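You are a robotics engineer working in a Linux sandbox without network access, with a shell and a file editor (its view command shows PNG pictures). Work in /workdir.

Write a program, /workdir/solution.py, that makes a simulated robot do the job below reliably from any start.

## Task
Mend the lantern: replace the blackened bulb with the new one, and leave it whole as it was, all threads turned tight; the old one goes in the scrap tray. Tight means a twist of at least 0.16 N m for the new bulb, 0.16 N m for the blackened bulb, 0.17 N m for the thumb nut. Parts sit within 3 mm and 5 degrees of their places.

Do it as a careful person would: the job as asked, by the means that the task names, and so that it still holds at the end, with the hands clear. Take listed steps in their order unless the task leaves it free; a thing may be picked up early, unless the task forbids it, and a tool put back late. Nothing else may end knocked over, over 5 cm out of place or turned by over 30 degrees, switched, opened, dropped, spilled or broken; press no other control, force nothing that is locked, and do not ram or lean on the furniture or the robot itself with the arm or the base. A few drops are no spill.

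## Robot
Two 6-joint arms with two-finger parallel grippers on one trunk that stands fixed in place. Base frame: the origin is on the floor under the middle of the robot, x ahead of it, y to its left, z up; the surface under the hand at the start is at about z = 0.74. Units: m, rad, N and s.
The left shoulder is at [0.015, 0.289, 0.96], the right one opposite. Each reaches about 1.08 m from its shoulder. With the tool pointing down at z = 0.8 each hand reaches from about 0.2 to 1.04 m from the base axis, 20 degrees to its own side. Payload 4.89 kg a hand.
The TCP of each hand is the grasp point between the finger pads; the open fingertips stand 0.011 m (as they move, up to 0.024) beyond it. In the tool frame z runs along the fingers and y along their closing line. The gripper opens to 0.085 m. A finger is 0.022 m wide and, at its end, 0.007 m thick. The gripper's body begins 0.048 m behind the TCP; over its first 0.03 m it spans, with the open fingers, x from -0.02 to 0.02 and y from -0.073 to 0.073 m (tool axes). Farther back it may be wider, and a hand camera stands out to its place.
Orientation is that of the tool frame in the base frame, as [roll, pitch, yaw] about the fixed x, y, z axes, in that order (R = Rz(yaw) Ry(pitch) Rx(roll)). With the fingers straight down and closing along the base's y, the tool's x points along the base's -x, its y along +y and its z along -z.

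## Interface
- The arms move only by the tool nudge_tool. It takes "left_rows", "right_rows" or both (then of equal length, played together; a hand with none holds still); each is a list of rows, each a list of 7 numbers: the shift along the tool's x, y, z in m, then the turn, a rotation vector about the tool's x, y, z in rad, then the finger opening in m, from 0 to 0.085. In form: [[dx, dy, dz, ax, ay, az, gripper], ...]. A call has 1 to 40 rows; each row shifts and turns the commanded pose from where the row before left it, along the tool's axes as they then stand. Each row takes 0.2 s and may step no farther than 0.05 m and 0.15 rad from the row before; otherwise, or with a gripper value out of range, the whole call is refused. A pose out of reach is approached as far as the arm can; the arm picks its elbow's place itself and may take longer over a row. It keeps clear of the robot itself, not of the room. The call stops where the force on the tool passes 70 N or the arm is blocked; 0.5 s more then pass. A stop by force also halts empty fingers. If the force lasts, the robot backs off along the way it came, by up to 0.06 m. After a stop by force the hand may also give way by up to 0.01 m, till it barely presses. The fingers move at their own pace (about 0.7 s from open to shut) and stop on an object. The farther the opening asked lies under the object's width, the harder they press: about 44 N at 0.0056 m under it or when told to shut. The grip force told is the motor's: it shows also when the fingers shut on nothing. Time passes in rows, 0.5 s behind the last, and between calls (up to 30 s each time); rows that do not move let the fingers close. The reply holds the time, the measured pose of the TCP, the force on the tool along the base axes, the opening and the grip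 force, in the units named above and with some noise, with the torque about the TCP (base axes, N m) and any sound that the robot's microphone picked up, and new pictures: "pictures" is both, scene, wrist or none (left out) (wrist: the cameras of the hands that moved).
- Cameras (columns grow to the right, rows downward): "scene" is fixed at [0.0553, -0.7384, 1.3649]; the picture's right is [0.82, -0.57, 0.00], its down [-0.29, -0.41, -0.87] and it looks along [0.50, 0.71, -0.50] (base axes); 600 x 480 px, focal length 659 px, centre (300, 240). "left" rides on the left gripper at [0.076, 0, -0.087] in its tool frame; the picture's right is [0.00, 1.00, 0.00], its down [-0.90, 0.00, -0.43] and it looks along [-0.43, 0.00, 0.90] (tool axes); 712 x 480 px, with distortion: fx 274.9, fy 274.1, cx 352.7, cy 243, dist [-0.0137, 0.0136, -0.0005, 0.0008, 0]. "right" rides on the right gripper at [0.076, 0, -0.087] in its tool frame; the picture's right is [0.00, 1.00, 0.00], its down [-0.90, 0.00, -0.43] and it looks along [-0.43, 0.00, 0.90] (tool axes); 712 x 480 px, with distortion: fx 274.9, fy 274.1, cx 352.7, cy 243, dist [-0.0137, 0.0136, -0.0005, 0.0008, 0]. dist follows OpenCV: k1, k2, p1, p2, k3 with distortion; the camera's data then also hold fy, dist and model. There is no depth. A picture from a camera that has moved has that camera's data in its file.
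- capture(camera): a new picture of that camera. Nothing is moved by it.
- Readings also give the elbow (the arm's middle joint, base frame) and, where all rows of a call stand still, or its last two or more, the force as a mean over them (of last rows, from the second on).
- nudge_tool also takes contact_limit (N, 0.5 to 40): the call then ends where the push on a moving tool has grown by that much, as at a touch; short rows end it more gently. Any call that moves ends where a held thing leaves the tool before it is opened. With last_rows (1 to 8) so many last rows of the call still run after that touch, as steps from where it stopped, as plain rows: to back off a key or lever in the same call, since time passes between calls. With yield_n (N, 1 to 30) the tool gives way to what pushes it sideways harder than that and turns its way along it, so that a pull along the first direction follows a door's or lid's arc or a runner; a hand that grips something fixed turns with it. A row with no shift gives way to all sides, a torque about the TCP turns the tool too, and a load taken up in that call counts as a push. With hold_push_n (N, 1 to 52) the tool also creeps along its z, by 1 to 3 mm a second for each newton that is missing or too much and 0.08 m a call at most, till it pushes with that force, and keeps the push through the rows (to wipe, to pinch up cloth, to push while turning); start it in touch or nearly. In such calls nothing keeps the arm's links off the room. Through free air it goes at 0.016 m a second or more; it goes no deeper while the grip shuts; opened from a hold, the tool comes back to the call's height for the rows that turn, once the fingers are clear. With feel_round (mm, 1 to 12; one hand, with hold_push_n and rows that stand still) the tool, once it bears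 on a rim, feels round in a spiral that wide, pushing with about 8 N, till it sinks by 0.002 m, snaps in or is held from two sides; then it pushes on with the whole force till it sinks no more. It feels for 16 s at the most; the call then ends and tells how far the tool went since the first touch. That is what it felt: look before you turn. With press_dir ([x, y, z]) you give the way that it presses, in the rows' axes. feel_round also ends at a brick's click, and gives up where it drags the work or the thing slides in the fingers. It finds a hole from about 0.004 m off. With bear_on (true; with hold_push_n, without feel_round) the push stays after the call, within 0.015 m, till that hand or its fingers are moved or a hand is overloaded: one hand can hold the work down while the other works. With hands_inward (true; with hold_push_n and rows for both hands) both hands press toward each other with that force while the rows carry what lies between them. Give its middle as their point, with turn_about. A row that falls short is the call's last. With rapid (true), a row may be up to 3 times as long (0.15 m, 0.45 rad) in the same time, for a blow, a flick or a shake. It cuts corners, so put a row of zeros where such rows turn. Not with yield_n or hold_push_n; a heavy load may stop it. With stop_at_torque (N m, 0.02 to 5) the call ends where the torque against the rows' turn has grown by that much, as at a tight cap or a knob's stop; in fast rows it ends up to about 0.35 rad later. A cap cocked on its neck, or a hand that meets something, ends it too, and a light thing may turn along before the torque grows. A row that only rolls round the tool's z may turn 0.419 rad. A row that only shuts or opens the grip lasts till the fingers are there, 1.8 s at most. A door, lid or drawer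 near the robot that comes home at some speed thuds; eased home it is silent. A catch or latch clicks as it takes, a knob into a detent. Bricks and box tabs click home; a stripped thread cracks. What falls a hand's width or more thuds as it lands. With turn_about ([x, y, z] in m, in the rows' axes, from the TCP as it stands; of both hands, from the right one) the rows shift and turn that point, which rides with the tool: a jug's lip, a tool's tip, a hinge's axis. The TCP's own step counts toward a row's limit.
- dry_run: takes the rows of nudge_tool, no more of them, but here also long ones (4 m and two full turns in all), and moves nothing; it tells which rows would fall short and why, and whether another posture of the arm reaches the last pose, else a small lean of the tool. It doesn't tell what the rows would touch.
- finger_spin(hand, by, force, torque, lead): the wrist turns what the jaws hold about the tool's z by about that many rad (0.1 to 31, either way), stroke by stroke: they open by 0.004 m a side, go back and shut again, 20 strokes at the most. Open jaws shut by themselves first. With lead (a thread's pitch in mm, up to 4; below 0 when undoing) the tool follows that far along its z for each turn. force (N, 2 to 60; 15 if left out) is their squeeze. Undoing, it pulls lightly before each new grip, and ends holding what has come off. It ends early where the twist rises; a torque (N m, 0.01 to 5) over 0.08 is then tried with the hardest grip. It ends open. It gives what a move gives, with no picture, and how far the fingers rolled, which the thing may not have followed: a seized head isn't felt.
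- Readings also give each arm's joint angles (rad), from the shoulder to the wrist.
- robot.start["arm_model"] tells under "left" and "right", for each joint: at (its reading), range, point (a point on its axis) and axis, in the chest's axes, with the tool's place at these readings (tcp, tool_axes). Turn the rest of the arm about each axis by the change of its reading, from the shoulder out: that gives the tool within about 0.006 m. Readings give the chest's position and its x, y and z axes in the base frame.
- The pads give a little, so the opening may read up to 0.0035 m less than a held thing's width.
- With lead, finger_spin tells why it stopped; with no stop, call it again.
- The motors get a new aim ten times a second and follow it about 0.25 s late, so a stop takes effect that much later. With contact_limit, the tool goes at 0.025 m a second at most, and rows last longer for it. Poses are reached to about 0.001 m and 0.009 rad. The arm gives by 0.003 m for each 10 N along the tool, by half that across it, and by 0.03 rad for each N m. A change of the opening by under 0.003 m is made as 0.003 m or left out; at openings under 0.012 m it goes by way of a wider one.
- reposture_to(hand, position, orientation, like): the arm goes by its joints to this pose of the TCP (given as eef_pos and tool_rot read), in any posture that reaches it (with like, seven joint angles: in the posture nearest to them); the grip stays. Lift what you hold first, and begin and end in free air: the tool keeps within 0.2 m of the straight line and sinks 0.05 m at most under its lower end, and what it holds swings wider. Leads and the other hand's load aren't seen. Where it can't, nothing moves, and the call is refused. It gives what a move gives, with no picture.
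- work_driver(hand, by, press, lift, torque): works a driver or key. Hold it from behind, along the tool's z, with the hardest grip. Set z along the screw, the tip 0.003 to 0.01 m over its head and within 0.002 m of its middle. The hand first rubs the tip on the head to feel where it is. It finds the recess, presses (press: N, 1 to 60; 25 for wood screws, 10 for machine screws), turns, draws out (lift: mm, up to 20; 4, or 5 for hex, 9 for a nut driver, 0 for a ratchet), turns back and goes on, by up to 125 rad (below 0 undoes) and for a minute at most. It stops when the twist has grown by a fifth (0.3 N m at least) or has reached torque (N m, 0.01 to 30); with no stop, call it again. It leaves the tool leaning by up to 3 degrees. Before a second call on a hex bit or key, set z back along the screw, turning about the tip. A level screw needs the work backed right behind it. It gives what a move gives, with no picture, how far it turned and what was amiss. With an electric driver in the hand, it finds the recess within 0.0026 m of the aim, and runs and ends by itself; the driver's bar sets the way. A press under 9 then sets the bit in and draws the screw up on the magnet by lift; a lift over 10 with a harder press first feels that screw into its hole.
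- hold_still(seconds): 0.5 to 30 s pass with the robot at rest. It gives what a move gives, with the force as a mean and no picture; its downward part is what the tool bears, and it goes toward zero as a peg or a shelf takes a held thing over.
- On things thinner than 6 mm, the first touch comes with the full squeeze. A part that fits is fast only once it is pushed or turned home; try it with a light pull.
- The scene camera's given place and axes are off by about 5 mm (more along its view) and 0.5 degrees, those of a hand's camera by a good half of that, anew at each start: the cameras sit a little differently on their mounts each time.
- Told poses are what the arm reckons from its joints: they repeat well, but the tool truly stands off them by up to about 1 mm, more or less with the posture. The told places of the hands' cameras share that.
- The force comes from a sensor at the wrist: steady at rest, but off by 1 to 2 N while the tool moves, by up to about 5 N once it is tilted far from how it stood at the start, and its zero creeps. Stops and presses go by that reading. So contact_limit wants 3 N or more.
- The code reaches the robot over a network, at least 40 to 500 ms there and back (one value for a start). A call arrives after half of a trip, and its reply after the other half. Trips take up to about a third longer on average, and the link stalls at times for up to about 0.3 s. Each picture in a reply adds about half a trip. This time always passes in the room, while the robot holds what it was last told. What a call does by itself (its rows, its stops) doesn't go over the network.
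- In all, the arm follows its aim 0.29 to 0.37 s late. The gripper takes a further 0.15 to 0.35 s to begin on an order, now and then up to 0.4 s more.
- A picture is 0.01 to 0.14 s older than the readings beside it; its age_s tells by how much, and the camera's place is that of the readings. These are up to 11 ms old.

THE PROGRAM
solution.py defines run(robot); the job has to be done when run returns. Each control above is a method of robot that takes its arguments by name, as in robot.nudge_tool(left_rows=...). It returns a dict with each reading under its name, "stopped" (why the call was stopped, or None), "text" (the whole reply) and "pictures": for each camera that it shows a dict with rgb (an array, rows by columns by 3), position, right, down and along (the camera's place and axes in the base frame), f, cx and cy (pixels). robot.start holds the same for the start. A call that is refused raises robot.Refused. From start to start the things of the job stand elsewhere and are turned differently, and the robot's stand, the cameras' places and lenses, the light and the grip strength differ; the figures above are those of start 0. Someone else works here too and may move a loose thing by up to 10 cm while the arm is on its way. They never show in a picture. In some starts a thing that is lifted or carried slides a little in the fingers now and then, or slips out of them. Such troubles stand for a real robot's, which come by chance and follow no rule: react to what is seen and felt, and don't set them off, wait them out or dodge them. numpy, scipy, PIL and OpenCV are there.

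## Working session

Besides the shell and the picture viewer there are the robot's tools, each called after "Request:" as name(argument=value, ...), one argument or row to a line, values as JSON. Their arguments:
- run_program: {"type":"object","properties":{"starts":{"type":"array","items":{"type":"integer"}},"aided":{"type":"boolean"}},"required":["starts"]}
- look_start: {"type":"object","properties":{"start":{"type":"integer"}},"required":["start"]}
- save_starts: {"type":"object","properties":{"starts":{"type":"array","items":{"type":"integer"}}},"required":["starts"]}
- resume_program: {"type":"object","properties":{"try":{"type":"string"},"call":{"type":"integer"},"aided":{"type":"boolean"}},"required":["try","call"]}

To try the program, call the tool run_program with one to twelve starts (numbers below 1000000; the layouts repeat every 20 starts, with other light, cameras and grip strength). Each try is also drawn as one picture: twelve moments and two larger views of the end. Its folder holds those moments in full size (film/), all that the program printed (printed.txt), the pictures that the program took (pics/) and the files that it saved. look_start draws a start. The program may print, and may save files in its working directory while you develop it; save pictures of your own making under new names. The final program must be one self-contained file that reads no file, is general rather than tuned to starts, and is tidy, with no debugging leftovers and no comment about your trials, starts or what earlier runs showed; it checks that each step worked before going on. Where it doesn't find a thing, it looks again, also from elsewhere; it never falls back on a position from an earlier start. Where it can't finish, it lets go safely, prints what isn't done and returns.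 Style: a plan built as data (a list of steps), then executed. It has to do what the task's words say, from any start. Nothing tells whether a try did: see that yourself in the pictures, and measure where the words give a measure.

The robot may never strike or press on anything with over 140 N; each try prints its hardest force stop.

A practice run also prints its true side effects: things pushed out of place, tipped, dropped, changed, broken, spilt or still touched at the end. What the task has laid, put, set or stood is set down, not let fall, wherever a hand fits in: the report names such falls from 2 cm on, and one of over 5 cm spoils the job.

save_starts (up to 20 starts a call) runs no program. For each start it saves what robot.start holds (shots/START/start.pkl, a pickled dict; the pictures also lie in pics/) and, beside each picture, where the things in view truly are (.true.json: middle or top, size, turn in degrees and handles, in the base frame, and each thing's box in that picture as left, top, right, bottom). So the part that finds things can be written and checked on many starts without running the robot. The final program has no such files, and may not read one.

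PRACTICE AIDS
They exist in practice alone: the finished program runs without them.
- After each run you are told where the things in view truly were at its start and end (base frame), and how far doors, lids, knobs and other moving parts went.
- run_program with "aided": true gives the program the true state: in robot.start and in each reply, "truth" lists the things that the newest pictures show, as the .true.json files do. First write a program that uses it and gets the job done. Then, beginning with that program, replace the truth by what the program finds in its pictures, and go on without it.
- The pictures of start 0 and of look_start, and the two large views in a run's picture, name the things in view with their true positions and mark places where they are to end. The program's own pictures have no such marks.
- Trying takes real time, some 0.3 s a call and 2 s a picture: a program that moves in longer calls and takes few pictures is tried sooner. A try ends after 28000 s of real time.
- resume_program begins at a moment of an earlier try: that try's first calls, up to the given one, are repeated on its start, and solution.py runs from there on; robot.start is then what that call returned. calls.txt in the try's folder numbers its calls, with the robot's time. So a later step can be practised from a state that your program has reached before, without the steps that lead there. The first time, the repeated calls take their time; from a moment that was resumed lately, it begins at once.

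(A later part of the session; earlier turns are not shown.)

Request:
run_program(
  starts=[230,231,232,233,234,235,236,237,238,239,240,241],
)

```text
start 230: the program ran to its end; ended at 1248 s after 586 calls; force stops 0; side effects: none; picture: runs/036_start230/film.png
truly, at the start (base frame, m): caged glass middle [0.613, 0.04, 0.824], turned -90.0 degrees; new bulb middle [0.494, 0.129, 0.781], turned -103.0 degrees; thumb nut middle [0.613, 0.102, 0.782], turned -90.0 degrees; thumb nut middle [0.613, -0.022, 0.782], turned -90.0 degrees; blackened bulb middle [0.613, 0.04, 0.807], turned -90.0 degrees; scrap tray top [0.65, -0.113, 0.744], turned -89.0 degrees; green bus bar middle [0.638, -0.255, 0.747], turned 0.0 degrees; brown bus bar middle [0.638, -0.295, 0.747], turned 0.0 degrees; socket lid middle [0.722, 0.345, 0.794], turned to -0.0 degrees (shut 0.0, open 115.0); blue bus bar middle [0.638, -0.335, 0.747], turned 0.0 degrees; scrap tray middle [0.65, -0.113, 0.757], turned 91.0 degrees; strip gland middle [0.578, -0.387, 0.752], turned -180.0 degrees; green sample socket middle [0.718, 0.345, 0.768], turned -90.0 degrees; cartridge fuse middle [0.783, -0.31, 0.76], turned -90.0 degrees; fuse block middle [0.783, -0.31, 0.747], turned -90.0 degrees; brown mailer right inner wall middle [0.543, 0.367, 0.741], turned to 0.0 degrees (shut 90.0, open 0.0)
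truly, at the end (base frame, m): caged glass middle [0.613, 0.04, 0.824], turned -90.0 degrees; new bulb middle [0.613, 0.04, 0.807], turned 90.0 degrees; thumb nut middle [0.613, 0.102, 0.782], turned -100.0 degrees; thumb nut middle [0.613, -0.022, 0.782], turned 25.0 degrees; blackened bulb middle [0.65, -0.114, 0.781], turned 84.0 degrees; scrap tray top [0.65, -0.113, 0.744], turned -89.0 degrees; rocker switch middle [0.573, -0.52, 0.753], turned -90.0 degrees; bulb holder middle [0.488, 0.1, 0.75], turned -103.0 degrees; terminal block middle [0.573, -0.465, 0.747], turned -90.0 degrees; strip gland middle [0.578, -0.387, 0.752], turned -180.0 degrees; strip base middle [0.668, -0.535, 0.769], turned -90.0 degrees; scrap tray middle [0.65, -0.113, 0.757], turned 91.0 degrees; neutral bar middle [0.563, -0.925, 0.751], turned -90.0 degrees; blue bus bar middle [0.638, -0.335, 0.747], turned 0.0 degrees
truly, parts that move: socket lid turns from 0 (shut) to 115 (open) degrees: -0 at the start, -0 to -0 on the way, -0 at the end; brown mailer right inner wall turns from 90 (shut) to 0 (open) degrees: 0 at the start, 0 to 0 on the way, 0 at the end; brown mailer front wall turns from 90 (shut) to 0 (open) degrees: 0 at the start, 0 to 0 on the way, 0 at the end; brown mailer left outer wall turns from 90 (shut) to 0 (open) degrees: -0 at the start, -0 to -0 on the way, -0 at the end; brown mailer right front ear turns from 90 (shut) to 0 (open) degrees: -0 at the start, -0 to -0 on the way, -0 at the end; brown mailer left back ear turns from 90 (shut) to 0 (open) degrees: 0 at the start, 0 to 0 on the way, 0 at the end; brown mailer back wall turns from 90 (shut) to 0 (open) degrees: -0 at the start, -0 to -0 on the way, -0 at the end; brown mailer right outer wall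 turns from 90 (shut) to 0 (open) degrees: -0 at the start, -0 to -0 on the way, -0 at the end
The lantern is mended.

start 231: the program ran to its end; ended at 1302 s after 585 calls; force stops 0; side effects: none; picture: runs/036_start231/film.png
truly, at the start (base frame, m): caged glass middle [0.613, 0.04, 0.824], turned -90.0 degrees; new bulb middle [0.508, 0.131, 0.781], turned -119.0 degrees; thumb nut middle [0.613, 0.102, 0.782], turned -90.0 degrees; thumb nut middle [0.613, -0.022, 0.782], turned -90.0 degrees; blackened bulb middle [0.613, 0.04, 0.807], turned -90.0 degrees; scrap tray top [0.578, -0.13, 0.744], turned 90.0 degrees; socket lid middle [0.722, 0.345, 0.794], turned to -0.0 degrees (shut 0.0, open 115.0); green sample socket middle [0.718, 0.345, 0.768], turned -90.0 degrees; scrap tray middle [0.578, -0.13, 0.757], turned -90.0 degrees; brown mailer right inner wall middle [0.543, 0.367, 0.741], turned to 0.0 degrees (shut 90.0, open 0.0); green bus bar middle [0.638, -0.255, 0.747], turned 0.0 degrees; brown mailer right wall top middle [0.543, 0.404, 0.741], turned to 0.0 degrees (shut 90.0, open 0.0); brown mailer right back ear middle [0.63, 0.456, 0.741], turned to 0.0 degrees (shut 90.0, open 0.0); brown bus bar middle [0.638, -0.295, 0.747], turned 0.0 degrees; brown mailer right lid wing middle [0.718, 0.462, 0.741], turned to 0.0 degrees (shut 90.0, open 0.0); brown mailer right outer wall middle [0.543, 0.442, 0.741], turned to -0.0 degrees (shut 90.0, open 0.0)
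truly, at the end (base frame, m): caged glass middle [0.612, 0.041, 0.824], turned -90.0 degrees; new bulb middle [0.613, 0.04, 0.807], turned 138.0 degrees; thumb nut middle [0.613, 0.102, 0.782], turned -90.0 degrees; thumb nut middle [0.613, -0.022, 0.782], turned -49.0 degrees; blackened bulb middle [0.577, -0.131, 0.781], turned 83.0 degrees; scrap tray top [0.578, -0.13, 0.744], turned 90.0 degrees; rocker switch middle [0.573, -0.52, 0.753], turned -90.0 degrees; bulb holder middle [0.493, 0.105, 0.75], turned -119.0 degrees; terminal block middle [0.573, -0.465, 0.747], turned -90.0 degrees; scrap tray middle [0.578, -0.13, 0.757], turned -90.0 degrees; strip gland middle [0.578, -0.387, 0.752], turned -180.0 degrees; strip base middle [0.668, -0.535, 0.769], turned -90.0 degrees; neutral bar middle [0.563, -0.925, 0.751], turned -90.0 degrees; blue bus bar middle [0.638, -0.335, 0.747], turned 0.0 degrees
truly, parts that move: socket lid turns from 0 (shut) to 115 (open) degrees: -0 at the start, -0 to -0 on the way, -0 at the end; brown mailer right inner wall turns from 90 (shut) to 0 (open) degrees: 0 at the start, 0 to 0 on the way, 0 at the end; brown mailer right wall top turns from 90 (shut) to 0 (open) degrees: 0 at the start, 0 to 0 on the way, 0 at the end; brown mailer right back ear turns from 90 (shut) to 0 (open) degrees: 0 at the start, 0 to 0 on the way, 0 at the end; brown mailer right lid wing turns from 90 (shut) to 0 (open) degrees: 0 at the start, 0 to 0 on the way, 0 at the end; brown mailer right outer wall turns from 90 (shut) to 0 (open) degrees: -0 at the start, -0 to -0 on the way, -0 at the end; brown mailer right front ear turns from 90 (shut) to 0 (open) degrees: -0 at the start, -0 to -0 on the way, -0 at the end
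The lantern is mended.

start 232: the program ran to its end; ended at 1242 s after 636 calls; force stops 0; side effects: none; picture: runs/036_start232/film.png
truly, at the start (base frame, m): caged glass middle [0.663, -0.01, 0.824], turned -90.0 degrees; new bulb middle [0.504, 0.033, 0.781], turned -83.0 degrees; thumb nut middle [0.663, 0.052, 0.782], turned -90.0 degrees; thumb nut middle [0.663, -0.072, 0.782], turned -90.0 degrees; blackened bulb middle [0.663, -0.01, 0.807], turned -90.0 degrees; scrap tray top [0.628, -0.18, 0.744], turned 90.0 degrees; green bus bar middle [0.688, -0.305, 0.747], turned 0.0 degrees; brown bus bar middle [0.688, -0.345, 0.747], turned 0.0 degrees; scrap tray middle [0.628, -0.18, 0.757], turned -90.0 degrees; strip gland middle [0.628, -0.437, 0.752], turned -180.0 degrees; brown mailer right inner wall middle [0.593, 0.317, 0.741], turned to 0.0 degrees (shut 90.0, open 0.0); blue bus bar middle [0.688, -0.385, 0.747], turned 0.0 degrees; bulb holder middle [0.508, 0.003, 0.75], turned -83.0 degrees; brown mailer right wall top middle [0.593, 0.354, 0.741], turned to 0.0 degrees (shut 90.0, open 0.0); socket lid middle [0.772, 0.295, 0.794], turned to -0.0 degrees (shut 0.0, open 115.0); brown mailer right outer wall middle [0.593, 0.392, 0.741], turned to -0.0 degrees (shut 90.0, open 0.0)
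truly, at the end (base frame, m): caged glass middle [0.662, -0.009, 0.824], turned -90.0 degrees; new bulb middle [0.663, -0.01, 0.807], turned 178.0 degrees; thumb nut middle [0.663, 0.052, 0.782], turned -128.0 degrees; thumb nut middle [0.663, -0.072, 0.782], turned -38.0 degrees; blackened bulb middle [0.626, -0.18, 0.781], turned 84.0 degrees; scrap tray top [0.628, -0.18, 0.744], turned 90.0 degrees; brown mailer left front ear middle [0.506, 0.634, 0.741], turned to -0.0 degrees (shut 90.0, open 0.0); brown mailer front wall middle [0.505, 0.52, 0.741], turned to 0.0 degrees (shut 90.0, open 0.0); brown mailer left outer wall middle [0.593, 0.648, 0.741], turned to -0.0 degrees (shut 90.0, open 0.0); brown mailer left wall top middle [0.593, 0.686, 0.741], turned to 0.0 degrees (shut 90.0, open 0.0); brown mailer left inner wall middle [0.593, 0.723, 0.741], turned to 0.0 degrees (shut 90.0, open 0.0); bulb holder middle [0.508, 0.003, 0.75], turned -83.0 degrees; brown mailer middle [0.593, 0.52, 0.741], turned -90.0 degrees; brown mailer right front ear middle [0.506, 0.406, 0.741], turned to -0.0 degrees (shut 90.0, open 0.0); scrap tray middle [0.628, -0.18, 0.757], turned -90.0 degrees; brown mailer left back ear middle [0.68, 0.634, 0.741], turned to 0.0 degrees (shut 90.0, open 0.0)
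truly, parts that move: brown mailer right inner wall turns from 90 (shut) to 0 (open) degrees: 0 at the start, 0 to 0 on the way, 0 at the end; brown mailer right wall top turns from 90 (shut) to 0 (open) degrees: 0 at the start, 0 to 0 on the way, 0 at the end; socket lid turns from 0 (shut) to 115 (open) degrees: -0 at the start, -0 to -0 on the way, -0 at the end; brown mailer right outer wall turns from 90 (shut) to 0 (open) degrees: -0 at the start, -0 to -0 on the way, -0 at the end; brown mailer left front ear turns from 90 (shut) to 0 (open) degrees: -0 at the start, -0 to -0 on the way, -0 at the end; brown mailer front wall turns from 90 (shut) to 0 (open) degrees: 0 at the start, 0 to 0 on the way, 0 at the end; brown mailer left outer wall turns from 90 (shut) to 0 (open) degrees: -0 at the start, -0 to -0 on the way, -0 at the end; brown mailer left wall top turns from 90 (shut) to 0 (open) degrees: 0 at the start, 0 to 0 on the way, 0 at the end
Trying to put the cage on: the cage does not go down over the studs
The lantern is mended.

start 233: the program ran to its end; ended at 1088 s after 586 calls; force stops 0; side effects: none; picture: runs/036_start233/film.png
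truly, at the start (base frame, m): caged glass middle [0.563, 0.04, 0.824], turned -90.0 degrees; new bulb middle [0.386, 0.05, 0.781], turned -99.0 degrees; thumb nut middle [0.563, 0.102, 0.782], turned -90.0 degrees; thumb nut middle [0.563, -0.022, 0.782], turned -90.0 degrees; blackened bulb middle [0.563, 0.04, 0.807], turned -90.0 degrees; scrap tray top [0.528, -0.13, 0.744], turned 90.0 degrees; socket lid middle [0.672, 0.345, 0.794], turned to -0.0 degrees (shut 0.0, open 115.0); scrap tray middle [0.528, -0.13, 0.757], turned -90.0 degrees; green sample socket middle [0.668, 0.345, 0.768], turned -90.0 degrees; green bus bar middle [0.588, -0.255, 0.747], turned 0.0 degrees; brown bus bar middle [0.588, -0.295, 0.747], turned 0.0 degrees; blue bus bar middle [0.588, -0.335, 0.747], turned 0.0 degrees; brown mailer right inner wall middle [0.493, 0.367, 0.741], turned to 0.0 degrees (shut 90.0, open 0.0); strip gland middle [0.528, -0.387, 0.752], turned -180.0 degrees; brown mailer right wall top middle [0.493, 0.404, 0.741], turned to 0.0 degrees (shut 90.0, open 0.0); cartridge fuse middle [0.733, -0.31, 0.76], turned -90.0 degrees
truly, at the end (base frame, m): caged glass middle [0.563, 0.041, 0.824], turned -90.0 degrees; new bulb middle [0.563, 0.04, 0.807], turned 157.0 degrees; thumb nut middle [0.563, 0.102, 0.782], turned -39.0 degrees; thumb nut middle [0.563, -0.022, 0.782], turned -52.0 degrees; blackened bulb middle [0.527, -0.13, 0.781], turned 85.0 degrees; scrap tray top [0.528, -0.13, 0.744], turned 90.0 degrees; rocker switch middle [0.523, -0.52, 0.753], turned -90.0 degrees; terminal block middle [0.523, -0.465, 0.747], turned -90.0 degrees; bulb holder middle [0.381, 0.02, 0.75], turned -99.0 degrees; strip base middle [0.618, -0.535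, 0.769], turned -90.0 degrees; strip gland middle [0.528, -0.387, 0.752], turned -180.0 degrees; scrap tray middle [0.528, -0.13, 0.757], turned -90.0 degrees; strip hood middle [0.733, -0.535, 0.759], turned -90.0 degrees; blue bus bar middle [0.588, -0.335, 0.747], turned 0.0 degrees; neutral bar middle [0.513, -0.925, 0.751], turned -90.0 degrees; earth bar middle [0.563, -0.925, 0.751], turned -90.0 degrees
truly, parts that move: socket lid turns from 0 (shut) to 115 (open) degrees: -0 at the start, -0 to -0 on the way, -0 at the end; brown mailer right inner wall turns from 90 (shut) to 0 (open) degrees: 0 at the start, 0 to 0 on the way, 0 at the end; brown mailer right wall top turns from 90 (shut) to 0 (open) degrees: 0 at the start, 0 to 0 on the way, 0 at the end; brown mailer right back ear turns from 90 (shut) to 0 (open) degrees: 0 at the start, 0 to 0 on the way, 0 at the end; brown mailer right lid wing turns from 90 (shut) to 0 (open) degrees: 0 at the start, 0 to 0 on the way, 0 at the end; brown mailer right outer wall turns from 90 (shut) to 0 (open) degrees: -0 at the start, -0 to -0 on the way, -0 at the end; brown mailer right front ear turns from 90 (shut) to 0 (open) degrees: -0 at the start, -0 to -0 on the way, -0 at the end
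The lantern is mended.

start 234: the program ran to its end; ended at 1097 s after 584 calls; force stops 0; side effects: none; picture: runs/036_start234/film.png
truly, at the start (base frame, m): caged glass middle [0.663, -0.06, 0.824], turned -90.0 degrees; new bulb middle [0.534, 0.012, 0.781], turned -100.0 degrees; thumb nut middle [0.663, 0.002, 0.782], turned -90.0 degrees; thumb nut middle [0.663, -0.122, 0.782], turned -90.0 degrees; blackened bulb middle [0.663, -0.06, 0.807], turned -90.0 degrees; scrap tray top [0.628, -0.23, 0.744], turned 90.0 degrees; green bus bar middle [0.688, -0.355, 0.747], turned 0.0 degrees; socket lid middle [0.772, 0.245, 0.794], turned to -0.0 degrees (shut 0.0, open 115.0); brown bus bar middle [0.688, -0.395, 0.747], turned 0.0 degrees; scrap tray middle [0.628, -0.23, 0.757], turned -90.0 degrees; brown mailer right inner wall middle [0.593, 0.267, 0.741], turned to 0.0 degrees (shut 90.0, open 0.0); blue bus bar middle [0.688, -0.435, 0.747], turned 0.0 degrees; cartridge fuse middle [0.833, -0.41, 0.76], turned -90.0 degrees; brown mailer right wall top middle [0.593, 0.304, 0.741], turned to 0.0 degrees (shut 90.0, open 0.0); green sample socket middle [0.768, 0.245, 0.768], turned -90.0 degrees; fuse block middle [0.833, -0.41, 0.747], turned -90.0 degrees
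truly, at the end (base frame, m): caged glass middle [0.662, -0.061, 0.824], turned -90.0 degrees; new bulb middle [0.663, -0.06, 0.807], turned 94.0 degrees; thumb nut middle [0.663, 0.002, 0.782], turned -131.0 degrees; thumb nut middle [0.663, -0.122, 0.782], turned -49.0 degrees; blackened bulb middle [0.628, -0.229, 0.781], turned 83.0 degrees; scrap tray top [0.628, -0.23, 0.744], turned 90.0 degrees; brown mailer left front ear middle [0.506, 0.584, 0.741], turned to -0.0 degrees (shut 90.0, open 0.0); brown mailer front wall middle [0.505, 0.47, 0.741], turned to 0.0 degrees (shut 90.0, open 0.0); brown mailer left outer wall middle [0.593, 0.598, 0.741], turned to -0.0 degrees (shut 90.0, open 0.0); brown mailer left wall top middle [0.593, 0.636, 0.741], turned to 0.0 degrees (shut 90.0, open 0.0); brown mailer left inner wall middle [0.593, 0.673, 0.741], turned to 0.0 degrees (shut 90.0, open 0.0); bulb holder middle [0.529, -0.018, 0.75], turned -100.0 degrees; brown mailer middle [0.593, 0.47, 0.741], turned -90.0 degrees; brown mailer right front ear middle [0.506, 0.356, 0.741], turned to -0.0 degrees (shut 90.0, open 0.0); scrap tray middle [0.628, -0.23, 0.757], turned -90.0 degrees; brown mailer left back ear middle [0.68, 0.584, 0.741], turned to 0.0 degrees (shut 90.0, open 0.0)
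truly, parts that move: socket lid turns from 0 (shut) to 115 (open) degrees: -0 at the start, -0 to -0 on the way, -0 at the end; brown mailer right inner wall turns from 90 (shut) to 0 (open) degrees: 0 at the start, 0 to 0 on the way, 0 at the end; brown mailer right wall top turns from 90 (shut) to 0 (open) degrees: 0 at the start, 0 to 0 on the way, 0 at the end; brown mailer left front ear turns from 90 (shut) to 0 (open) degrees: -0 at the start, -0 to -0 on the way, -0 at the end; brown mailer front wall turns from 90 (shut) to 0 (open) degrees: 0 at the start, 0 to 0 on the way, 0 at the end; brown mailer left outer wall turns from 90 (shut) to 0 (open) degrees: -0 at the start, -0 to -0 on the way, -0 at the end; brown mailer left wall top turns from 90 (shut) to 0 (open) degrees: 0 at the start, 0 to 0 on the way, 0 at the end; brown mailer left inner wall turns from 90 (shut) to 0 (open) degrees: 0 at the start, 0 to 0 on the way, 0 at the end
The lantern is mended.

start 235: the program ran to its end; ended at 1192 s after 586 calls; force stops 0; side effects: none; picture: runs/036_start235/film.png
truly, at the start (base frame, m): caged glass middle [0.613, -0.06, 0.824], turned -90.0 degrees; new bulb middle [0.468, -0.117, 0.781], turned -103.0 degrees; thumb nut middle [0.613, 0.002, 0.782], turned -90.0 degrees; thumb nut middle [0.613, -0.122, 0.782], turned -90.0 degrees; blackened bulb middle [0.613, -0.06, 0.807], turned -90.0 degrees; scrap tray top [0.578, -0.23, 0.744], turned 90.0 degrees; socket lid middle [0.722, 0.245, 0.794], turned to -0.0 degrees (shut 0.0, open 115.0); green sample socket middle [0.718, 0.245, 0.768], turned -90.0 degrees; strip gland middle [0.578, -0.487, 0.752], turned -180.0 degrees; blue bus bar middle [0.638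, -0.435, 0.747], turned 0.0 degrees; brown mailer right inner wall middle [0.543, 0.267, 0.741], turned to 0.0 degrees (shut 90.0, open 0.0); brown bus bar middle [0.638, -0.395, 0.747], turned 0.0 degrees; terminal block middle [0.573, -0.565, 0.747], turned -90.0 degrees; green bus bar middle [0.638, -0.355, 0.747], turned 0.0 degrees; brown mailer right wall top middle [0.543, 0.304, 0.741], turned to 0.0 degrees (shut 90.0, open 0.0); cartridge fuse middle [0.783, -0.41, 0.76], turned -90.0 degrees
truly, at the end (base frame, m): caged glass middle [0.613, -0.059, 0.824], turned -90.0 degrees; new bulb middle [0.613, -0.06, 0.807], turned 166.0 degrees; thumb nut middle [0.613, 0.002, 0.782], turned -99.0 degrees; thumb nut middle [0.613, -0.122, 0.782], turned -52.0 degrees; blackened bulb middle [0.577, -0.23, 0.781], turned 84.0 degrees; scrap tray top [0.578, -0.23, 0.744], turned 90.0 degrees; brown mailer left front ear middle [0.456, 0.584, 0.741], turned to -0.0 degrees (shut 90.0, open 0.0); brown mailer front wall middle [0.455, 0.47, 0.741], turned to 0.0 degrees (shut 90.0, open 0.0); brown mailer left outer wall middle [0.543, 0.598, 0.741], turned to -0.0 degrees (shut 90.0, open 0.0); brown mailer left wall top middle [0.543, 0.636, 0.741], turned to 0.0 degrees (shut 90.0, open 0.0); brown mailer left inner wall middle [0.543, 0.673, 0.741], turned to 0.0 degrees (shut 90.0, open 0.0); brown mailer middle [0.543, 0.47, 0.741], turned -90.0 degrees; bulb holder middle [0.461, -0.146, 0.75], turned -103.0 degrees; brown mailer left back ear middle [0.63, 0.584, 0.741], turned to 0.0 degrees (shut 90.0, open 0.0); brown mailer right front ear middle [0.456, 0.356, 0.741], turned to -0.0 degrees (shut 90.0, open 0.0); brown mailer back wall middle [0.632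, 0.47, 0.741], turned to -0.0 degrees (shut 90.0, open 0.0)
truly, parts that move: socket lid turns from 0 (shut) to 115 (open) degrees: -0 at the start, -0 to -0 on the way, -0 at the end; brown mailer right inner wall turns from 90 (shut) to 0 (open) degrees: 0 at the start, 0 to 0 on the way, 0 at the end; brown mailer right wall top turns from 90 (shut) to 0 (open) degrees: 0 at the start, 0 to 0 on the way, 0 at the end; brown mailer front wall turns from 90 (shut) to 0 (open) degrees: 0 at the start, 0 to 0 on the way, 0 at the end; brown mailer left front ear turns from 90 (shut) to 0 (open) degrees: -0 at the start, -0 to -0 on the way, -0 at the end; brown mailer right front ear turns from 90 (shut) to 0 (open) degrees: -0 at the start, -0 to -0 on the way, -0 at the end; brown mailer left outer wall turns from 90 (shut) to 0 (open) degrees: -0 at the start, -0 to -0 on the way, -0 at the end; brown mailer right outer wall turns from 90 (shut) to 0 (open) degrees: -0 at the start, -0 to -0 on the way, -0 at the end
The lantern is mended.

start 236: the program ran to its end; ended at 1123 s after 595 calls; force stops 0; side effects: none; picture: runs/036_start236/film.png
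truly, at the start (base frame, m): caged glass middle [0.563, -0.06, 0.824], turned -90.0 degrees; new bulb middle [0.445, 0.01, 0.781], turned -120.0 degrees; thumb nut middle [0.563, 0.002, 0.782], turned -90.0 degrees; thumb nut middle [0.563, -0.122, 0.782], turned -90.0 degrees; blackened bulb middle [0.563, -0.06, 0.807], turned -90.0 degrees; scrap tray top [0.528, -0.23, 0.744], turned 90.0 degrees; socket lid middle [0.672, 0.245, 0.794], turned to -0.0 degrees (shut 0.0, open 115.0); green sample socket middle [0.668, 0.245, 0.768], turned -90.0 degrees; brown mailer right back ear middle [0.58, 0.356, 0.741], turned to 0.0 degrees (shut 90.0, open 0.0); brown mailer right inner wall middle [0.493, 0.267, 0.741], turned to 0.0 degrees (shut 90.0, open 0.0); brown mailer right lid wing middle [0.668, 0.363, 0.741], turned to 0.0 degrees (shut 90.0, open 0.0); brown mailer right wall top middle [0.493, 0.304, 0.741], turned to 0.0 degrees (shut 90.0, open 0.0); brown mailer right outer wall middle [0.493, 0.342, 0.741], turned to -0.0 degrees (shut 90.0, open 0.0); green bus bar middle [0.588, -0.355, 0.747], turned 0.0 degrees; brown bus bar middle [0.588, -0.395, 0.747], turned 0.0 degrees; blue bus bar middle [0.588, -0.435, 0.747], turned 0.0 degrees
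truly, at the end (base frame, m): caged glass middle [0.563, -0.059, 0.824], turned -90.0 degrees; new bulb middle [0.563, -0.06, 0.807], turned 135.0 degrees; thumb nut middle [0.563, 0.002, 0.782], turned -13.0 degrees; thumb nut middle [0.563, -0.122, 0.782], turned -48.0 degrees; blackened bulb middle [0.527, -0.23, 0.781], turned 83.0 degrees; scrap tray top [0.528, -0.23, 0.744], turned 90.0 degrees; brown mailer left outer wall middle [0.493, 0.598, 0.741], turned to -0.0 degrees (shut 90.0, open 0.0); brown mailer left wall top middle [0.493, 0.636, 0.741], turned to 0.0 degrees (shut 90.0, open 0.0); brown mailer front wall middle [0.405, 0.47, 0.741], turned to 0.0 degrees (shut 90.0, open 0.0); brown mailer left inner wall middle [0.493, 0.673, 0.741], turned to 0.0 degrees (shut 90.0, open 0.0); brown mailer middle [0.493, 0.47, 0.741], turned -90.0 degrees; brown mailer left back ear middle [0.58, 0.584, 0.741], turned to 0.0 degrees (shut 90.0, open 0.0); bulb holder middle [0.43, -0.016, 0.75], turned -120.0 degrees; brown mailer back wall middle [0.581, 0.47, 0.741], turned to -0.0 degrees (shut 90.0, open 0.0); brown mailer right front ear middle [0.406, 0.356, 0.741], turned to -0.0 degrees (shut 90.0, open 0.0); brown mailer right outer wall middle [0.493, 0.342, 0.741], turned to -0.0 degrees (shut 90.0, open 0.0)
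truly, parts that move: socket lid turns from 0 (shut) to 115 (open) degrees: -0 at the start, -0 to -0 on the way, -0 at the end; brown mailer right back ear turns from 90 (shut) to 0 (open) degrees: 0 at the start, 0 to 0 on the way, 0 at the end; brown mailer right inner wall turns from 90 (shut) to 0 (open) degrees: 0 at the start, 0 to 0 on the way, 0 at the end; brown mailer right lid wing turns from 90 (shut) to 0 (open) degrees: 0 at the start, 0 to 0 on the way, 0 at the end; brown mailer right wall top turns from 90 (shut) to 0 (open) degrees: 0 at the start, 0 to 0 on the way, 0 at the end; brown mailer right outer wall turns from 90 (shut) to 0 (open) degrees: -0 at the start, -0 to -0 on the way, -0 at the end; brown mailer left outer wall turns from 90 (shut) to 0 (open) degrees: -0 at the start, -0 to -0 on the way, -0 at the end; brown mailer left wall top turns from 90 (shut) to 0 (open) degrees: 0 at the start, 0 to 0 on the way, 0 at the end
Trying to take the cage off: stopped in row 4 (right hand): the held thing left the tool; the commanded pose is now the measured one
The lantern is mended.

start 237: the program ran to its end; ended at 1378 s after 610 calls; force stops 0; side effects: none; picture: runs/036_start237/film.png
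truly, at the start (base frame, m): caged glass middle [0.613, 0.09, 0.824], turned -90.0 degrees; new bulb middle [0.491, 0.205, 0.781], turned -111.0 degrees; thumb nut middle [0.613, 0.152, 0.782], turned -90.0 degrees; thumb nut middle [0.613, 0.028, 0.782], turned -90.0 degrees; blackened bulb middle [0.613, 0.09, 0.807], turned -90.0 degrees; scrap tray top [0.578, -0.08, 0.744], turned 90.0 degrees; socket lid middle [0.722, 0.395, 0.794], turned to -0.0 degrees (shut 0.0, open 115.0); green sample socket middle [0.718, 0.395, 0.768], turned -90.0 degrees; brown mailer right lid wing middle [0.718, 0.512, 0.741], turned to 0.0 degrees (shut 90.0, open 0.0); scrap tray middle [0.578, -0.08, 0.757], turned -90.0 degrees; brown mailer right back ear middle [0.63, 0.506, 0.741], turned to 0.0 degrees (shut 90.0, open 0.0); lantern leaflet middle [0.78, 0.091, 0.873], turned -94.0 degrees; brown mailer right inner wall middle [0.543, 0.417, 0.741], turned to 0.0 degrees (shut 90.0, open 0.0); brown mailer right wall top middle [0.543, 0.454, 0.741], turned to 0.0 degrees (shut 90.0, open 0.0); green bus bar middle [0.638, -0.205, 0.747], turned 0.0 degrees; brown mailer right outer wall middle [0.543, 0.492, 0.741], turned to -0.0 degrees (shut 90.0, open 0.0)
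truly, at the end (base frame, m): caged glass middle [0.613, 0.089, 0.824], turned -90.0 degrees; new bulb middle [0.613, 0.09, 0.807], turned 144.0 degrees; thumb nut middle [0.613, 0.152, 0.782], turned -91.0 degrees; thumb nut middle [0.613, 0.028, 0.782], turned -46.0 degrees; blackened bulb middle [0.577, -0.08, 0.781], turned 84.0 degrees; scrap tray top [0.578, -0.08, 0.744], turned 90.0 degrees; rocker switch middle [0.573, -0.47, 0.753], turned -90.0 degrees; terminal block middle [0.573, -0.415, 0.747], turned -90.0 degrees; bulb holder middle [0.48, 0.177, 0.75], turned -111.0 degrees; lantern leaflet middle [0.78, 0.091, 0.873], turned -94.0 degrees; scrap tray middle [0.578, -0.08, 0.757], turned -90.0 degrees; strip base middle [0.668, -0.485, 0.769], turned -90.0 degrees; strip gland middle [0.578, -0.337, 0.752], turned -180.0 degrees; neutral bar middle [0.563, -0.875, 0.751], turned -90.0 degrees; blue bus bar middle [0.638, -0.285, 0.747], turned 0.0 degrees
truly, parts that move: socket lid turns from 0 (shut) to 115 (open) degrees: -0 at the start, -0 to -0 on the way, -0 at the end; brown mailer right lid wing turns from 90 (shut) to 0 (open) degrees: 0 at the start, 0 to 0 on the way, 0 at the end; brown mailer right back ear turns from 90 (shut) to 0 (open) degrees: 0 at the start, 0 to 0 on the way, 0 at the end; brown mailer right inner wall turns from 90 (shut) to 0 (open) degrees: 0 at the start, 0 to 0 on the way, 0 at the end; brown mailer right wall top turns from 90 (shut) to 0 (open) degrees: 0 at the start, 0 to 0 on the way, 0 at the end; brown mailer right outer wall turns from 90 (shut) to 0 (open) degrees: -0 at the start, -0 to -0 on the way, -0 at the end; brown mailer right front ear turns from 90 (shut) to 0 (open) degrees: -0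 at the start, -0 to -0 on the way, -0 at the end
Trying to put the cage on: the jaws did not close on the cage
The lantern is mended.

start 238: the program ran to its end; ended at 1229 s after 580 calls; force stops 0; side effects: none; picture: runs/036_start238/film.png
truly, at the start (base frame, m): caged glass middle [0.563, -0.01, 0.824], turned -90.0 degrees; new bulb middle [0.467, 0.02, 0.781], turned -111.0 degrees; thumb nut middle [0.563, 0.052, 0.782], turned -90.0 degrees; thumb nut middle [0.563, -0.072, 0.782], turned -90.0 degrees; blackened bulb middle [0.563, -0.01, 0.807], turned -90.0 degrees; scrap tray top [0.528, -0.18, 0.744], turned 90.0 degrees; cartridge fuse middle [0.733, -0.36, 0.76], turned -90.0 degrees; fuse block middle [0.733, -0.36, 0.747], turned -90.0 degrees; brown bus bar middle [0.588, -0.345, 0.747], turned 0.0 degrees; blue bus bar middle [0.588, -0.385, 0.747], turned 0.0 degrees; green bus bar middle [0.588, -0.305, 0.747], turned 0.0 degrees; socket lid middle [0.672, 0.295, 0.794], turned to -0.0 degrees (shut 0.0, open 115.0); strip gland middle [0.528, -0.437, 0.752], turned -180.0 degrees; green sample socket middle [0.668, 0.295, 0.768], turned -90.0 degrees; strip hood middle [0.733, -0.585, 0.759], turned -90.0 degrees; terminal block middle [0.523, -0.515, 0.747], turned -90.0 degrees
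truly, at the end (base frame, m): caged glass middle [0.562, -0.009, 0.824], turned -90.0 degrees; new bulb middle [0.563, -0.01, 0.807], turned 97.0 degrees; thumb nut middle [0.563, 0.052, 0.782], turned -89.0 degrees; thumb nut middle [0.563, -0.072, 0.782], turned -47.0 degrees; blackened bulb middle [0.528, -0.179, 0.781], turned 82.0 degrees; scrap tray top [0.528, -0.18, 0.744], turned 90.0 degrees; brown mailer left front ear middle [0.406, 0.634, 0.741], turned to -0.0 degrees (shut 90.0, open 0.0); brown mailer left outer wall middle [0.493, 0.648, 0.741], turned to -0.0 degrees (shut 90.0, open 0.0); brown mailer left wall top middle [0.493, 0.686, 0.741], turned to 0.0 degrees (shut 90.0, open 0.0); brown mailer left inner wall middle [0.493, 0.723, 0.741], turned to 0.0 degrees (shut 90.0, open 0.0); brown mailer front wall middle [0.405, 0.52, 0.741], turned to 0.0 degrees (shut 90.0, open 0.0); brown mailer middle [0.493, 0.52, 0.741], turned -90.0 degrees; brown mailer left back ear middle [0.58, 0.634, 0.741], turned to 0.0 degrees (shut 90.0, open 0.0); bulb holder middle [0.456, -0.007, 0.75], turned -111.0 degrees; brown mailer back wall middle [0.581, 0.52, 0.741], turned to -0.0 degrees (shut 90.0, open 0.0); brown mailer right front ear middle [0.406, 0.406, 0.741], turned to -0.0 degrees (shut 90.0, open 0.0)
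truly, parts that move: socket lid turns from 0 (shut) to 115 (open) degrees: -0 at the start, -0 to -0 on the way, -0 at the end; brown mailer front wall turns from 90 (shut) to 0 (open) degrees: 0 at the start, 0 to 0 on the way, 0 at the end; brown mailer left front ear turns from 90 (shut) to 0 (open) degrees: -0 at the start, -0 to -0 on the way, -0 at the end; brown mailer left outer wall turns from 90 (shut) to 0 (open) degrees: -0 at the start, -0 to -0 on the way, -0 at the end; brown mailer left wall top turns from 90 (shut) to 0 (open) degrees: 0 at the start, 0 to 0 on the way, 0 at the end; brown mailer right front ear turns from 90 (shut) to 0 (open) degrees: -0 at the start, -0 to -0 on the way, -0 at the end; brown mailer left inner wall turns from 90 (shut) to 0 (open) degrees: 0 at the start, 0 to 0 on the way, 0 at the end; brown mailer left back ear turns from 90 (shut) to 0 (open) degrees: 0 at the start, 0 to 0 on the way, 0 at the end
The lantern is mended.

start 239: the program ran to its end; ended at 1138 s after 582 calls; force stops 0; side effects: none; picture: runs/036_start239/film.png
truly, at the start (base frame, m): caged glass middle [0.563, 0.14, 0.824], turned -90.0 degrees; new bulb middle [0.389, 0.165, 0.781], turned -89.0 degrees; thumb nut middle [0.563, 0.202, 0.782], turned -90.0 degrees; thumb nut middle [0.563, 0.078, 0.782], turned -90.0 degrees; blackened bulb middle [0.563, 0.14, 0.807], turned -90.0 degrees; scrap tray top [0.528, -0.03, 0.744], turned 90.0 degrees; scrap tray middle [0.528, -0.03, 0.757], turned -90.0 degrees; green bus bar middle [0.588, -0.155, 0.747], turned 0.0 degrees; socket lid middle [0.672, 0.445, 0.794], turned to -0.0 degrees (shut 0.0, open 115.0); brown mailer right inner wall middle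 [0.493, 0.467, 0.741], turned to 0.0 degrees (shut 90.0, open 0.0); brown bus bar middle [0.588, -0.195, 0.747], turned 0.0 degrees; brown mailer right wall top middle [0.493, 0.504, 0.741], turned to 0.0 degrees (shut 90.0, open 0.0); green sample socket middle [0.668, 0.445, 0.768], turned -90.0 degrees; blue bus bar middle [0.588, -0.235, 0.747], turned 0.0 degrees; brown mailer right outer wall middle [0.493, 0.542, 0.741], turned to -0.0 degrees (shut 90.0, open 0.0); cartridge fuse middle [0.733, -0.21, 0.76], turned -90.0 degrees
truly, at the end (base frame, m): caged glass middle [0.564, 0.141, 0.824], turned -90.0 degrees; new bulb middle [0.563, 0.14, 0.807], turned 165.0 degrees; thumb nut middle [0.563, 0.202, 0.782], turned -54.0 degrees; thumb nut middle [0.563, 0.078, 0.782], turned 24.0 degrees; blackened bulb middle [0.527, -0.03, 0.781], turned 85.0 degrees; scrap tray top [0.528, -0.03, 0.744], turned 90.0 degrees; rocker switch middle [0.523, -0.42, 0.753], turned -90.0 degrees; terminal block middle [0.523, -0.365, 0.747], turned -90.0 degrees; bulb holder middle [0.389, 0.135, 0.75], turned -89.0 degrees; strip base middle [0.618, -0.435, 0.769], turned -90.0 degrees; strip gland middle [0.528, -0.287, 0.752], turned -180.0 degrees; scrap tray middle [0.528, -0.03, 0.757], turned -90.0 degrees; strip hood middle [0.733, -0.435, 0.759], turned -90.0 degrees; neutral bar middle [0.513, -0.825, 0.751], turned -90.0 degrees; blue bus bar middle [0.588, -0.235, 0.747], turned 0.0 degrees; earth bar middle [0.563, -0.825, 0.751], turned -90.0 degrees
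truly, parts that move: socket lid turns from 0 (shut) to 115 (open) degrees: -0 at the start, -0 to -0 on the way, -0 at the end; brown mailer right inner wall turns from 90 (shut) to 0 (open) degrees: 0 at the start, 0 to 0 on the way, 0 at the end; brown mailer right wall top turns from 90 (shut) to 0 (open) degrees: 0 at the start, 0 to 0 on the way, 0 at the end; brown mailer right outer wall turns from 90 (shut) to 0 (open) degrees: -0 at the start, -0 to -0 on the way, -0 at the end; brown mailer right back ear turns from 90 (shut) to 0 (open) degrees: 0 at the start, 0 to 0 on the way, 0 at the end; brown mailer right front ear turns from 90 (shut) to 0 (open) degrees: -0 at the start, -0 to -0 on the way, -0 at the end; brown mailer right lid wing turns from 90 (shut) to 0 (open) degrees: 0 at the start, 0 to 0 on the way, 0 at the end
The lantern is mended.

start 240: the program ran to its end; ended at 1152 s after 586 calls; force stops 0; side effects: none; picture: runs/036_start240/film.png
truly, at the start (base frame, m): caged glass middle [0.563, -0.06, 0.824], turned -90.0 degrees; new bulb middle [0.392, -0.011, 0.781], turned -73.0 degrees; thumb nut middle [0.563, 0.002, 0.782], turned -90.0 degrees; thumb nut middle [0.563, -0.122, 0.782], turned -90.0 degrees; blackened bulb middle [0.563, -0.06, 0.807], turned -90.0 degrees; scrap tray top [0.528, -0.23, 0.744], turned 90.0 degrees; cartridge fuse middle [0.733, -0.41, 0.76], turned -90.0 degrees; blue bus bar middle [0.588, -0.435, 0.747], turned 0.0 degrees; brown bus bar middle [0.588, -0.395, 0.747], turned 0.0 degrees; fuse block middle [0.733, -0.41, 0.747], turned -90.0 degrees; strip gland middle [0.528, -0.487, 0.752], turned -180.0 degrees; green bus bar middle [0.588, -0.355, 0.747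], turned 0.0 degrees; terminal block middle [0.523, -0.565, 0.747], turned -90.0 degrees; strip hood middle [0.733, -0.635, 0.759], turned -90.0 degrees; strip base middle [0.618, -0.635, 0.769], turned -90.0 degrees; rocker switch middle [0.523, -0.62, 0.753], turned -90.0 degrees
truly, at the end (base frame, m): caged glass middle [0.563, -0.06, 0.824], turned -90.0 degrees; new bulb middle [0.563, -0.06, 0.807], turned -179.0 degrees; thumb nut middle [0.563, 0.002, 0.782], turned -61.0 degrees; thumb nut middle [0.563, -0.122, 0.782], turned -66.0 degrees; blackened bulb middle [0.528, -0.229, 0.781], turned 84.0 degrees; scrap tray top [0.528, -0.23, 0.744], turned 90.0 degrees; brown mailer left front ear middle [0.406, 0.584, 0.741], turned to -0.0 degrees (shut 90.0, open 0.0); brown mailer left outer wall middle [0.493, 0.598, 0.741], turned to -0.0 degrees (shut 90.0, open 0.0); brown mailer front wall middle [0.405, 0.47, 0.741], turned to 0.0 degrees (shut 90.0, open 0.0); brown mailer middle [0.493, 0.47, 0.741], turned -90.0 degrees; brown mailer left back ear middle [0.58, 0.584, 0.741], turned to 0.0 degrees (shut 90.0, open 0.0); brown mailer back wall middle [0.581, 0.47, 0.741], turned to -0.0 degrees (shut 90.0, open 0.0); bulb holder middle [0.401, -0.039, 0.75], turned -73.0 degrees; brown mailer right front ear middle [0.406, 0.356, 0.741], turned to -0.0 degrees (shut 90.0, open 0.0); brown mailer right outer wall middle [0.493, 0.342, 0.741], turned to -0.0 degrees (shut 90.0, open 0.0); brown mailer left lid wing middle [0.668, 0.578, 0.741], turned to 0.0 degrees (shut 90.0, open 0.0)
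truly, parts that move: brown mailer front wall turns from 90 (shut) to 0 (open) degrees: 0 at the start, 0 to 0 on the way, 0 at the end; brown mailer right front ear turns from 90 (shut) to 0 (open) degrees: -0 at the start, -0 to -0 on the way, -0 at the end; brown mailer left front ear turns from 90 (shut) to 0 (open) degrees: -0 at the start, -0 to -0 on the way, -0 at the end; brown mailer right outer wall turns from 90 (shut) to 0 (open) degrees: -0 at the start, -0 to -0 on the way, -0 at the end; brown mailer left outer wall turns from 90 (shut) to 0 (open) degrees: -0 at the start, -0 to -0 on the way, -0 at the end; brown mailer back wall turns from 90 (shut) to 0 (open) degrees: -0 at the start, -0 to -0 on the way, -0 at the end; brown mailer right wall top turns from 90 (shut) to 0 (open) degrees: 0 at the start, 0 to 0 on the way, 0 at the end; brown mailer right back ear turns from 90 (shut) to 0 (open) degrees: 0 at the start, 0 to 0 on the way, 0 at the end
The lantern is mended.

start 241: the program ran to its end; ended at 1071 s after 583 calls; force stops 0; side effects: none; picture: runs/036_start241/film.png
truly, at the start (base frame, m): caged glass middle [0.713, 0.14, 0.824], turned -90.0 degrees; new bulb middle [0.608, 0.275, 0.781], turned -81.0 degrees; thumb nut middle [0.713, 0.202, 0.782], turned -90.0 degrees; thumb nut middle [0.713, 0.078, 0.782], turned -90.0 degrees; blackened bulb middle [0.713, 0.14, 0.807], turned -90.0 degrees; scrap tray top [0.678, -0.03, 0.744], turned 90.0 degrees; strip gland middle [0.678, -0.287, 0.752], turned -180.0 degrees; brown bus bar middle [0.738, -0.195, 0.747], turned 0.0 degrees; green bus bar middle [0.738, -0.155, 0.747], turned 0.0 degrees; blue bus bar middle [0.738, -0.235, 0.747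], turned 0.0 degrees; scrap tray middle [0.678, -0.03, 0.757], turned -90.0 degrees; terminal block middle [0.673, -0.365, 0.747], turned -90.0 degrees; brown mailer right inner wall middle [0.643, 0.467, 0.741], turned to 0.0 degrees (shut 90.0, open 0.0); brown mailer right front ear middle [0.556, 0.556, 0.741], turned to -0.0 degrees (shut 90.0, open 0.0); brown mailer right wall top middle [0.643, 0.504, 0.741], turned to 0.0 degrees (shut 90.0, open 0.0); rocker switch middle [0.673, -0.42, 0.753], turned -90.0 degrees
truly, at the end (base frame, m): caged glass middle [0.714, 0.14, 0.824], turned -90.0 degrees; new bulb middle [0.713, 0.14, 0.807], turned 170.0 degrees; thumb nut middle [0.713, 0.202, 0.782], turned -53.0 degrees; thumb nut middle [0.713, 0.078, 0.782], turned -54.0 degrees; blackened bulb middle [0.677, -0.03, 0.781], turned 84.0 degrees; scrap tray top [0.678, -0.03, 0.744], turned 90.0 degrees; bulb holder middle [0.613, 0.246, 0.75], turned -81.0 degrees; scrap tray middle [0.678, -0.03, 0.757], turned -90.0 degrees; rocker switch middle [0.673, -0.42, 0.753], turned -90.0 degrees; terminal block middle [0.673, -0.365, 0.747], turned -90.0 degrees; strip gland middle [0.678, -0.287, 0.752], turned -180.0 degrees
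truly, parts that move: brown mailer right inner wall turns from 90 (shut) to 0 (open) degrees: 0 at the start, 0 to 0 on the way, 0 at the end; brown mailer right front ear turns from 90 (shut) to 0 (open) degrees: -0 at the start, -0 to -0 on the way, -0 at the end; brown mailer right wall top turns from 90 (shut) to 0 (open) degrees: 0 at the start, 0 to 0 on the way, 0 at the end; brown mailer right outer wall turns from 90 (shut) to 0 (open) degrees: -0 at the start, -0 to -0 on the way, -0 at the end; brown mailer front wall turns from 90 (shut) to 0 (open) degrees: 0 at the start, 0 to 0 on the way, 0 at the end; brown mailer right back ear turns from 90 (shut) to 0 (open) degrees: 0 at the start, 0 to 0 on the way, 0 at the end; socket lid turns from 0 (shut) to 115 (open) degrees: -0 at the start, -0 to -0 on the way, -0 at the end; brown mailer right lid wing turns from 90 (shut) to 0 (open) degrees: 0 at the start, 0 to 0 on the way, 0 at the end
The lantern is mended.
```

```bash
cd /workdir && for s in 232 236 237; do echo == $s; cat runs/036_start$s/printed.txt; ls runs/036_start$s; done; sed -n 1,5p runs/036_start236/calls.txt; grep -n -i "left the tool\|thud\|stopped" runs/036_start23{2,6,7}/calls.txt | head -30
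```

```text
== 232
Trying to put the cage on: the cage does not go down over the studs
The lantern is mended.
calls.txt
film
film.png
pics
printed.txt
solution.py
== 236
Trying to take the cage off: stopped in row 4 (right hand): the held thing left the tool; the commanded pose is now the measured one
The lantern is mended.
calls.txt
film
film.png
pics
printed.txt
solution.py
== 237
Trying to put the cage on: the jaws did not close on the cage
The lantern is mended.
calls.txt
film
film.png
pics
printed.txt
solution.py
1 3.0 s nudge_tool
2 5.3 s nudge_tool
3 6.3 s nudge_tool
4 7.5 s nudge_tool
5 8.9 s nudge_tool
```

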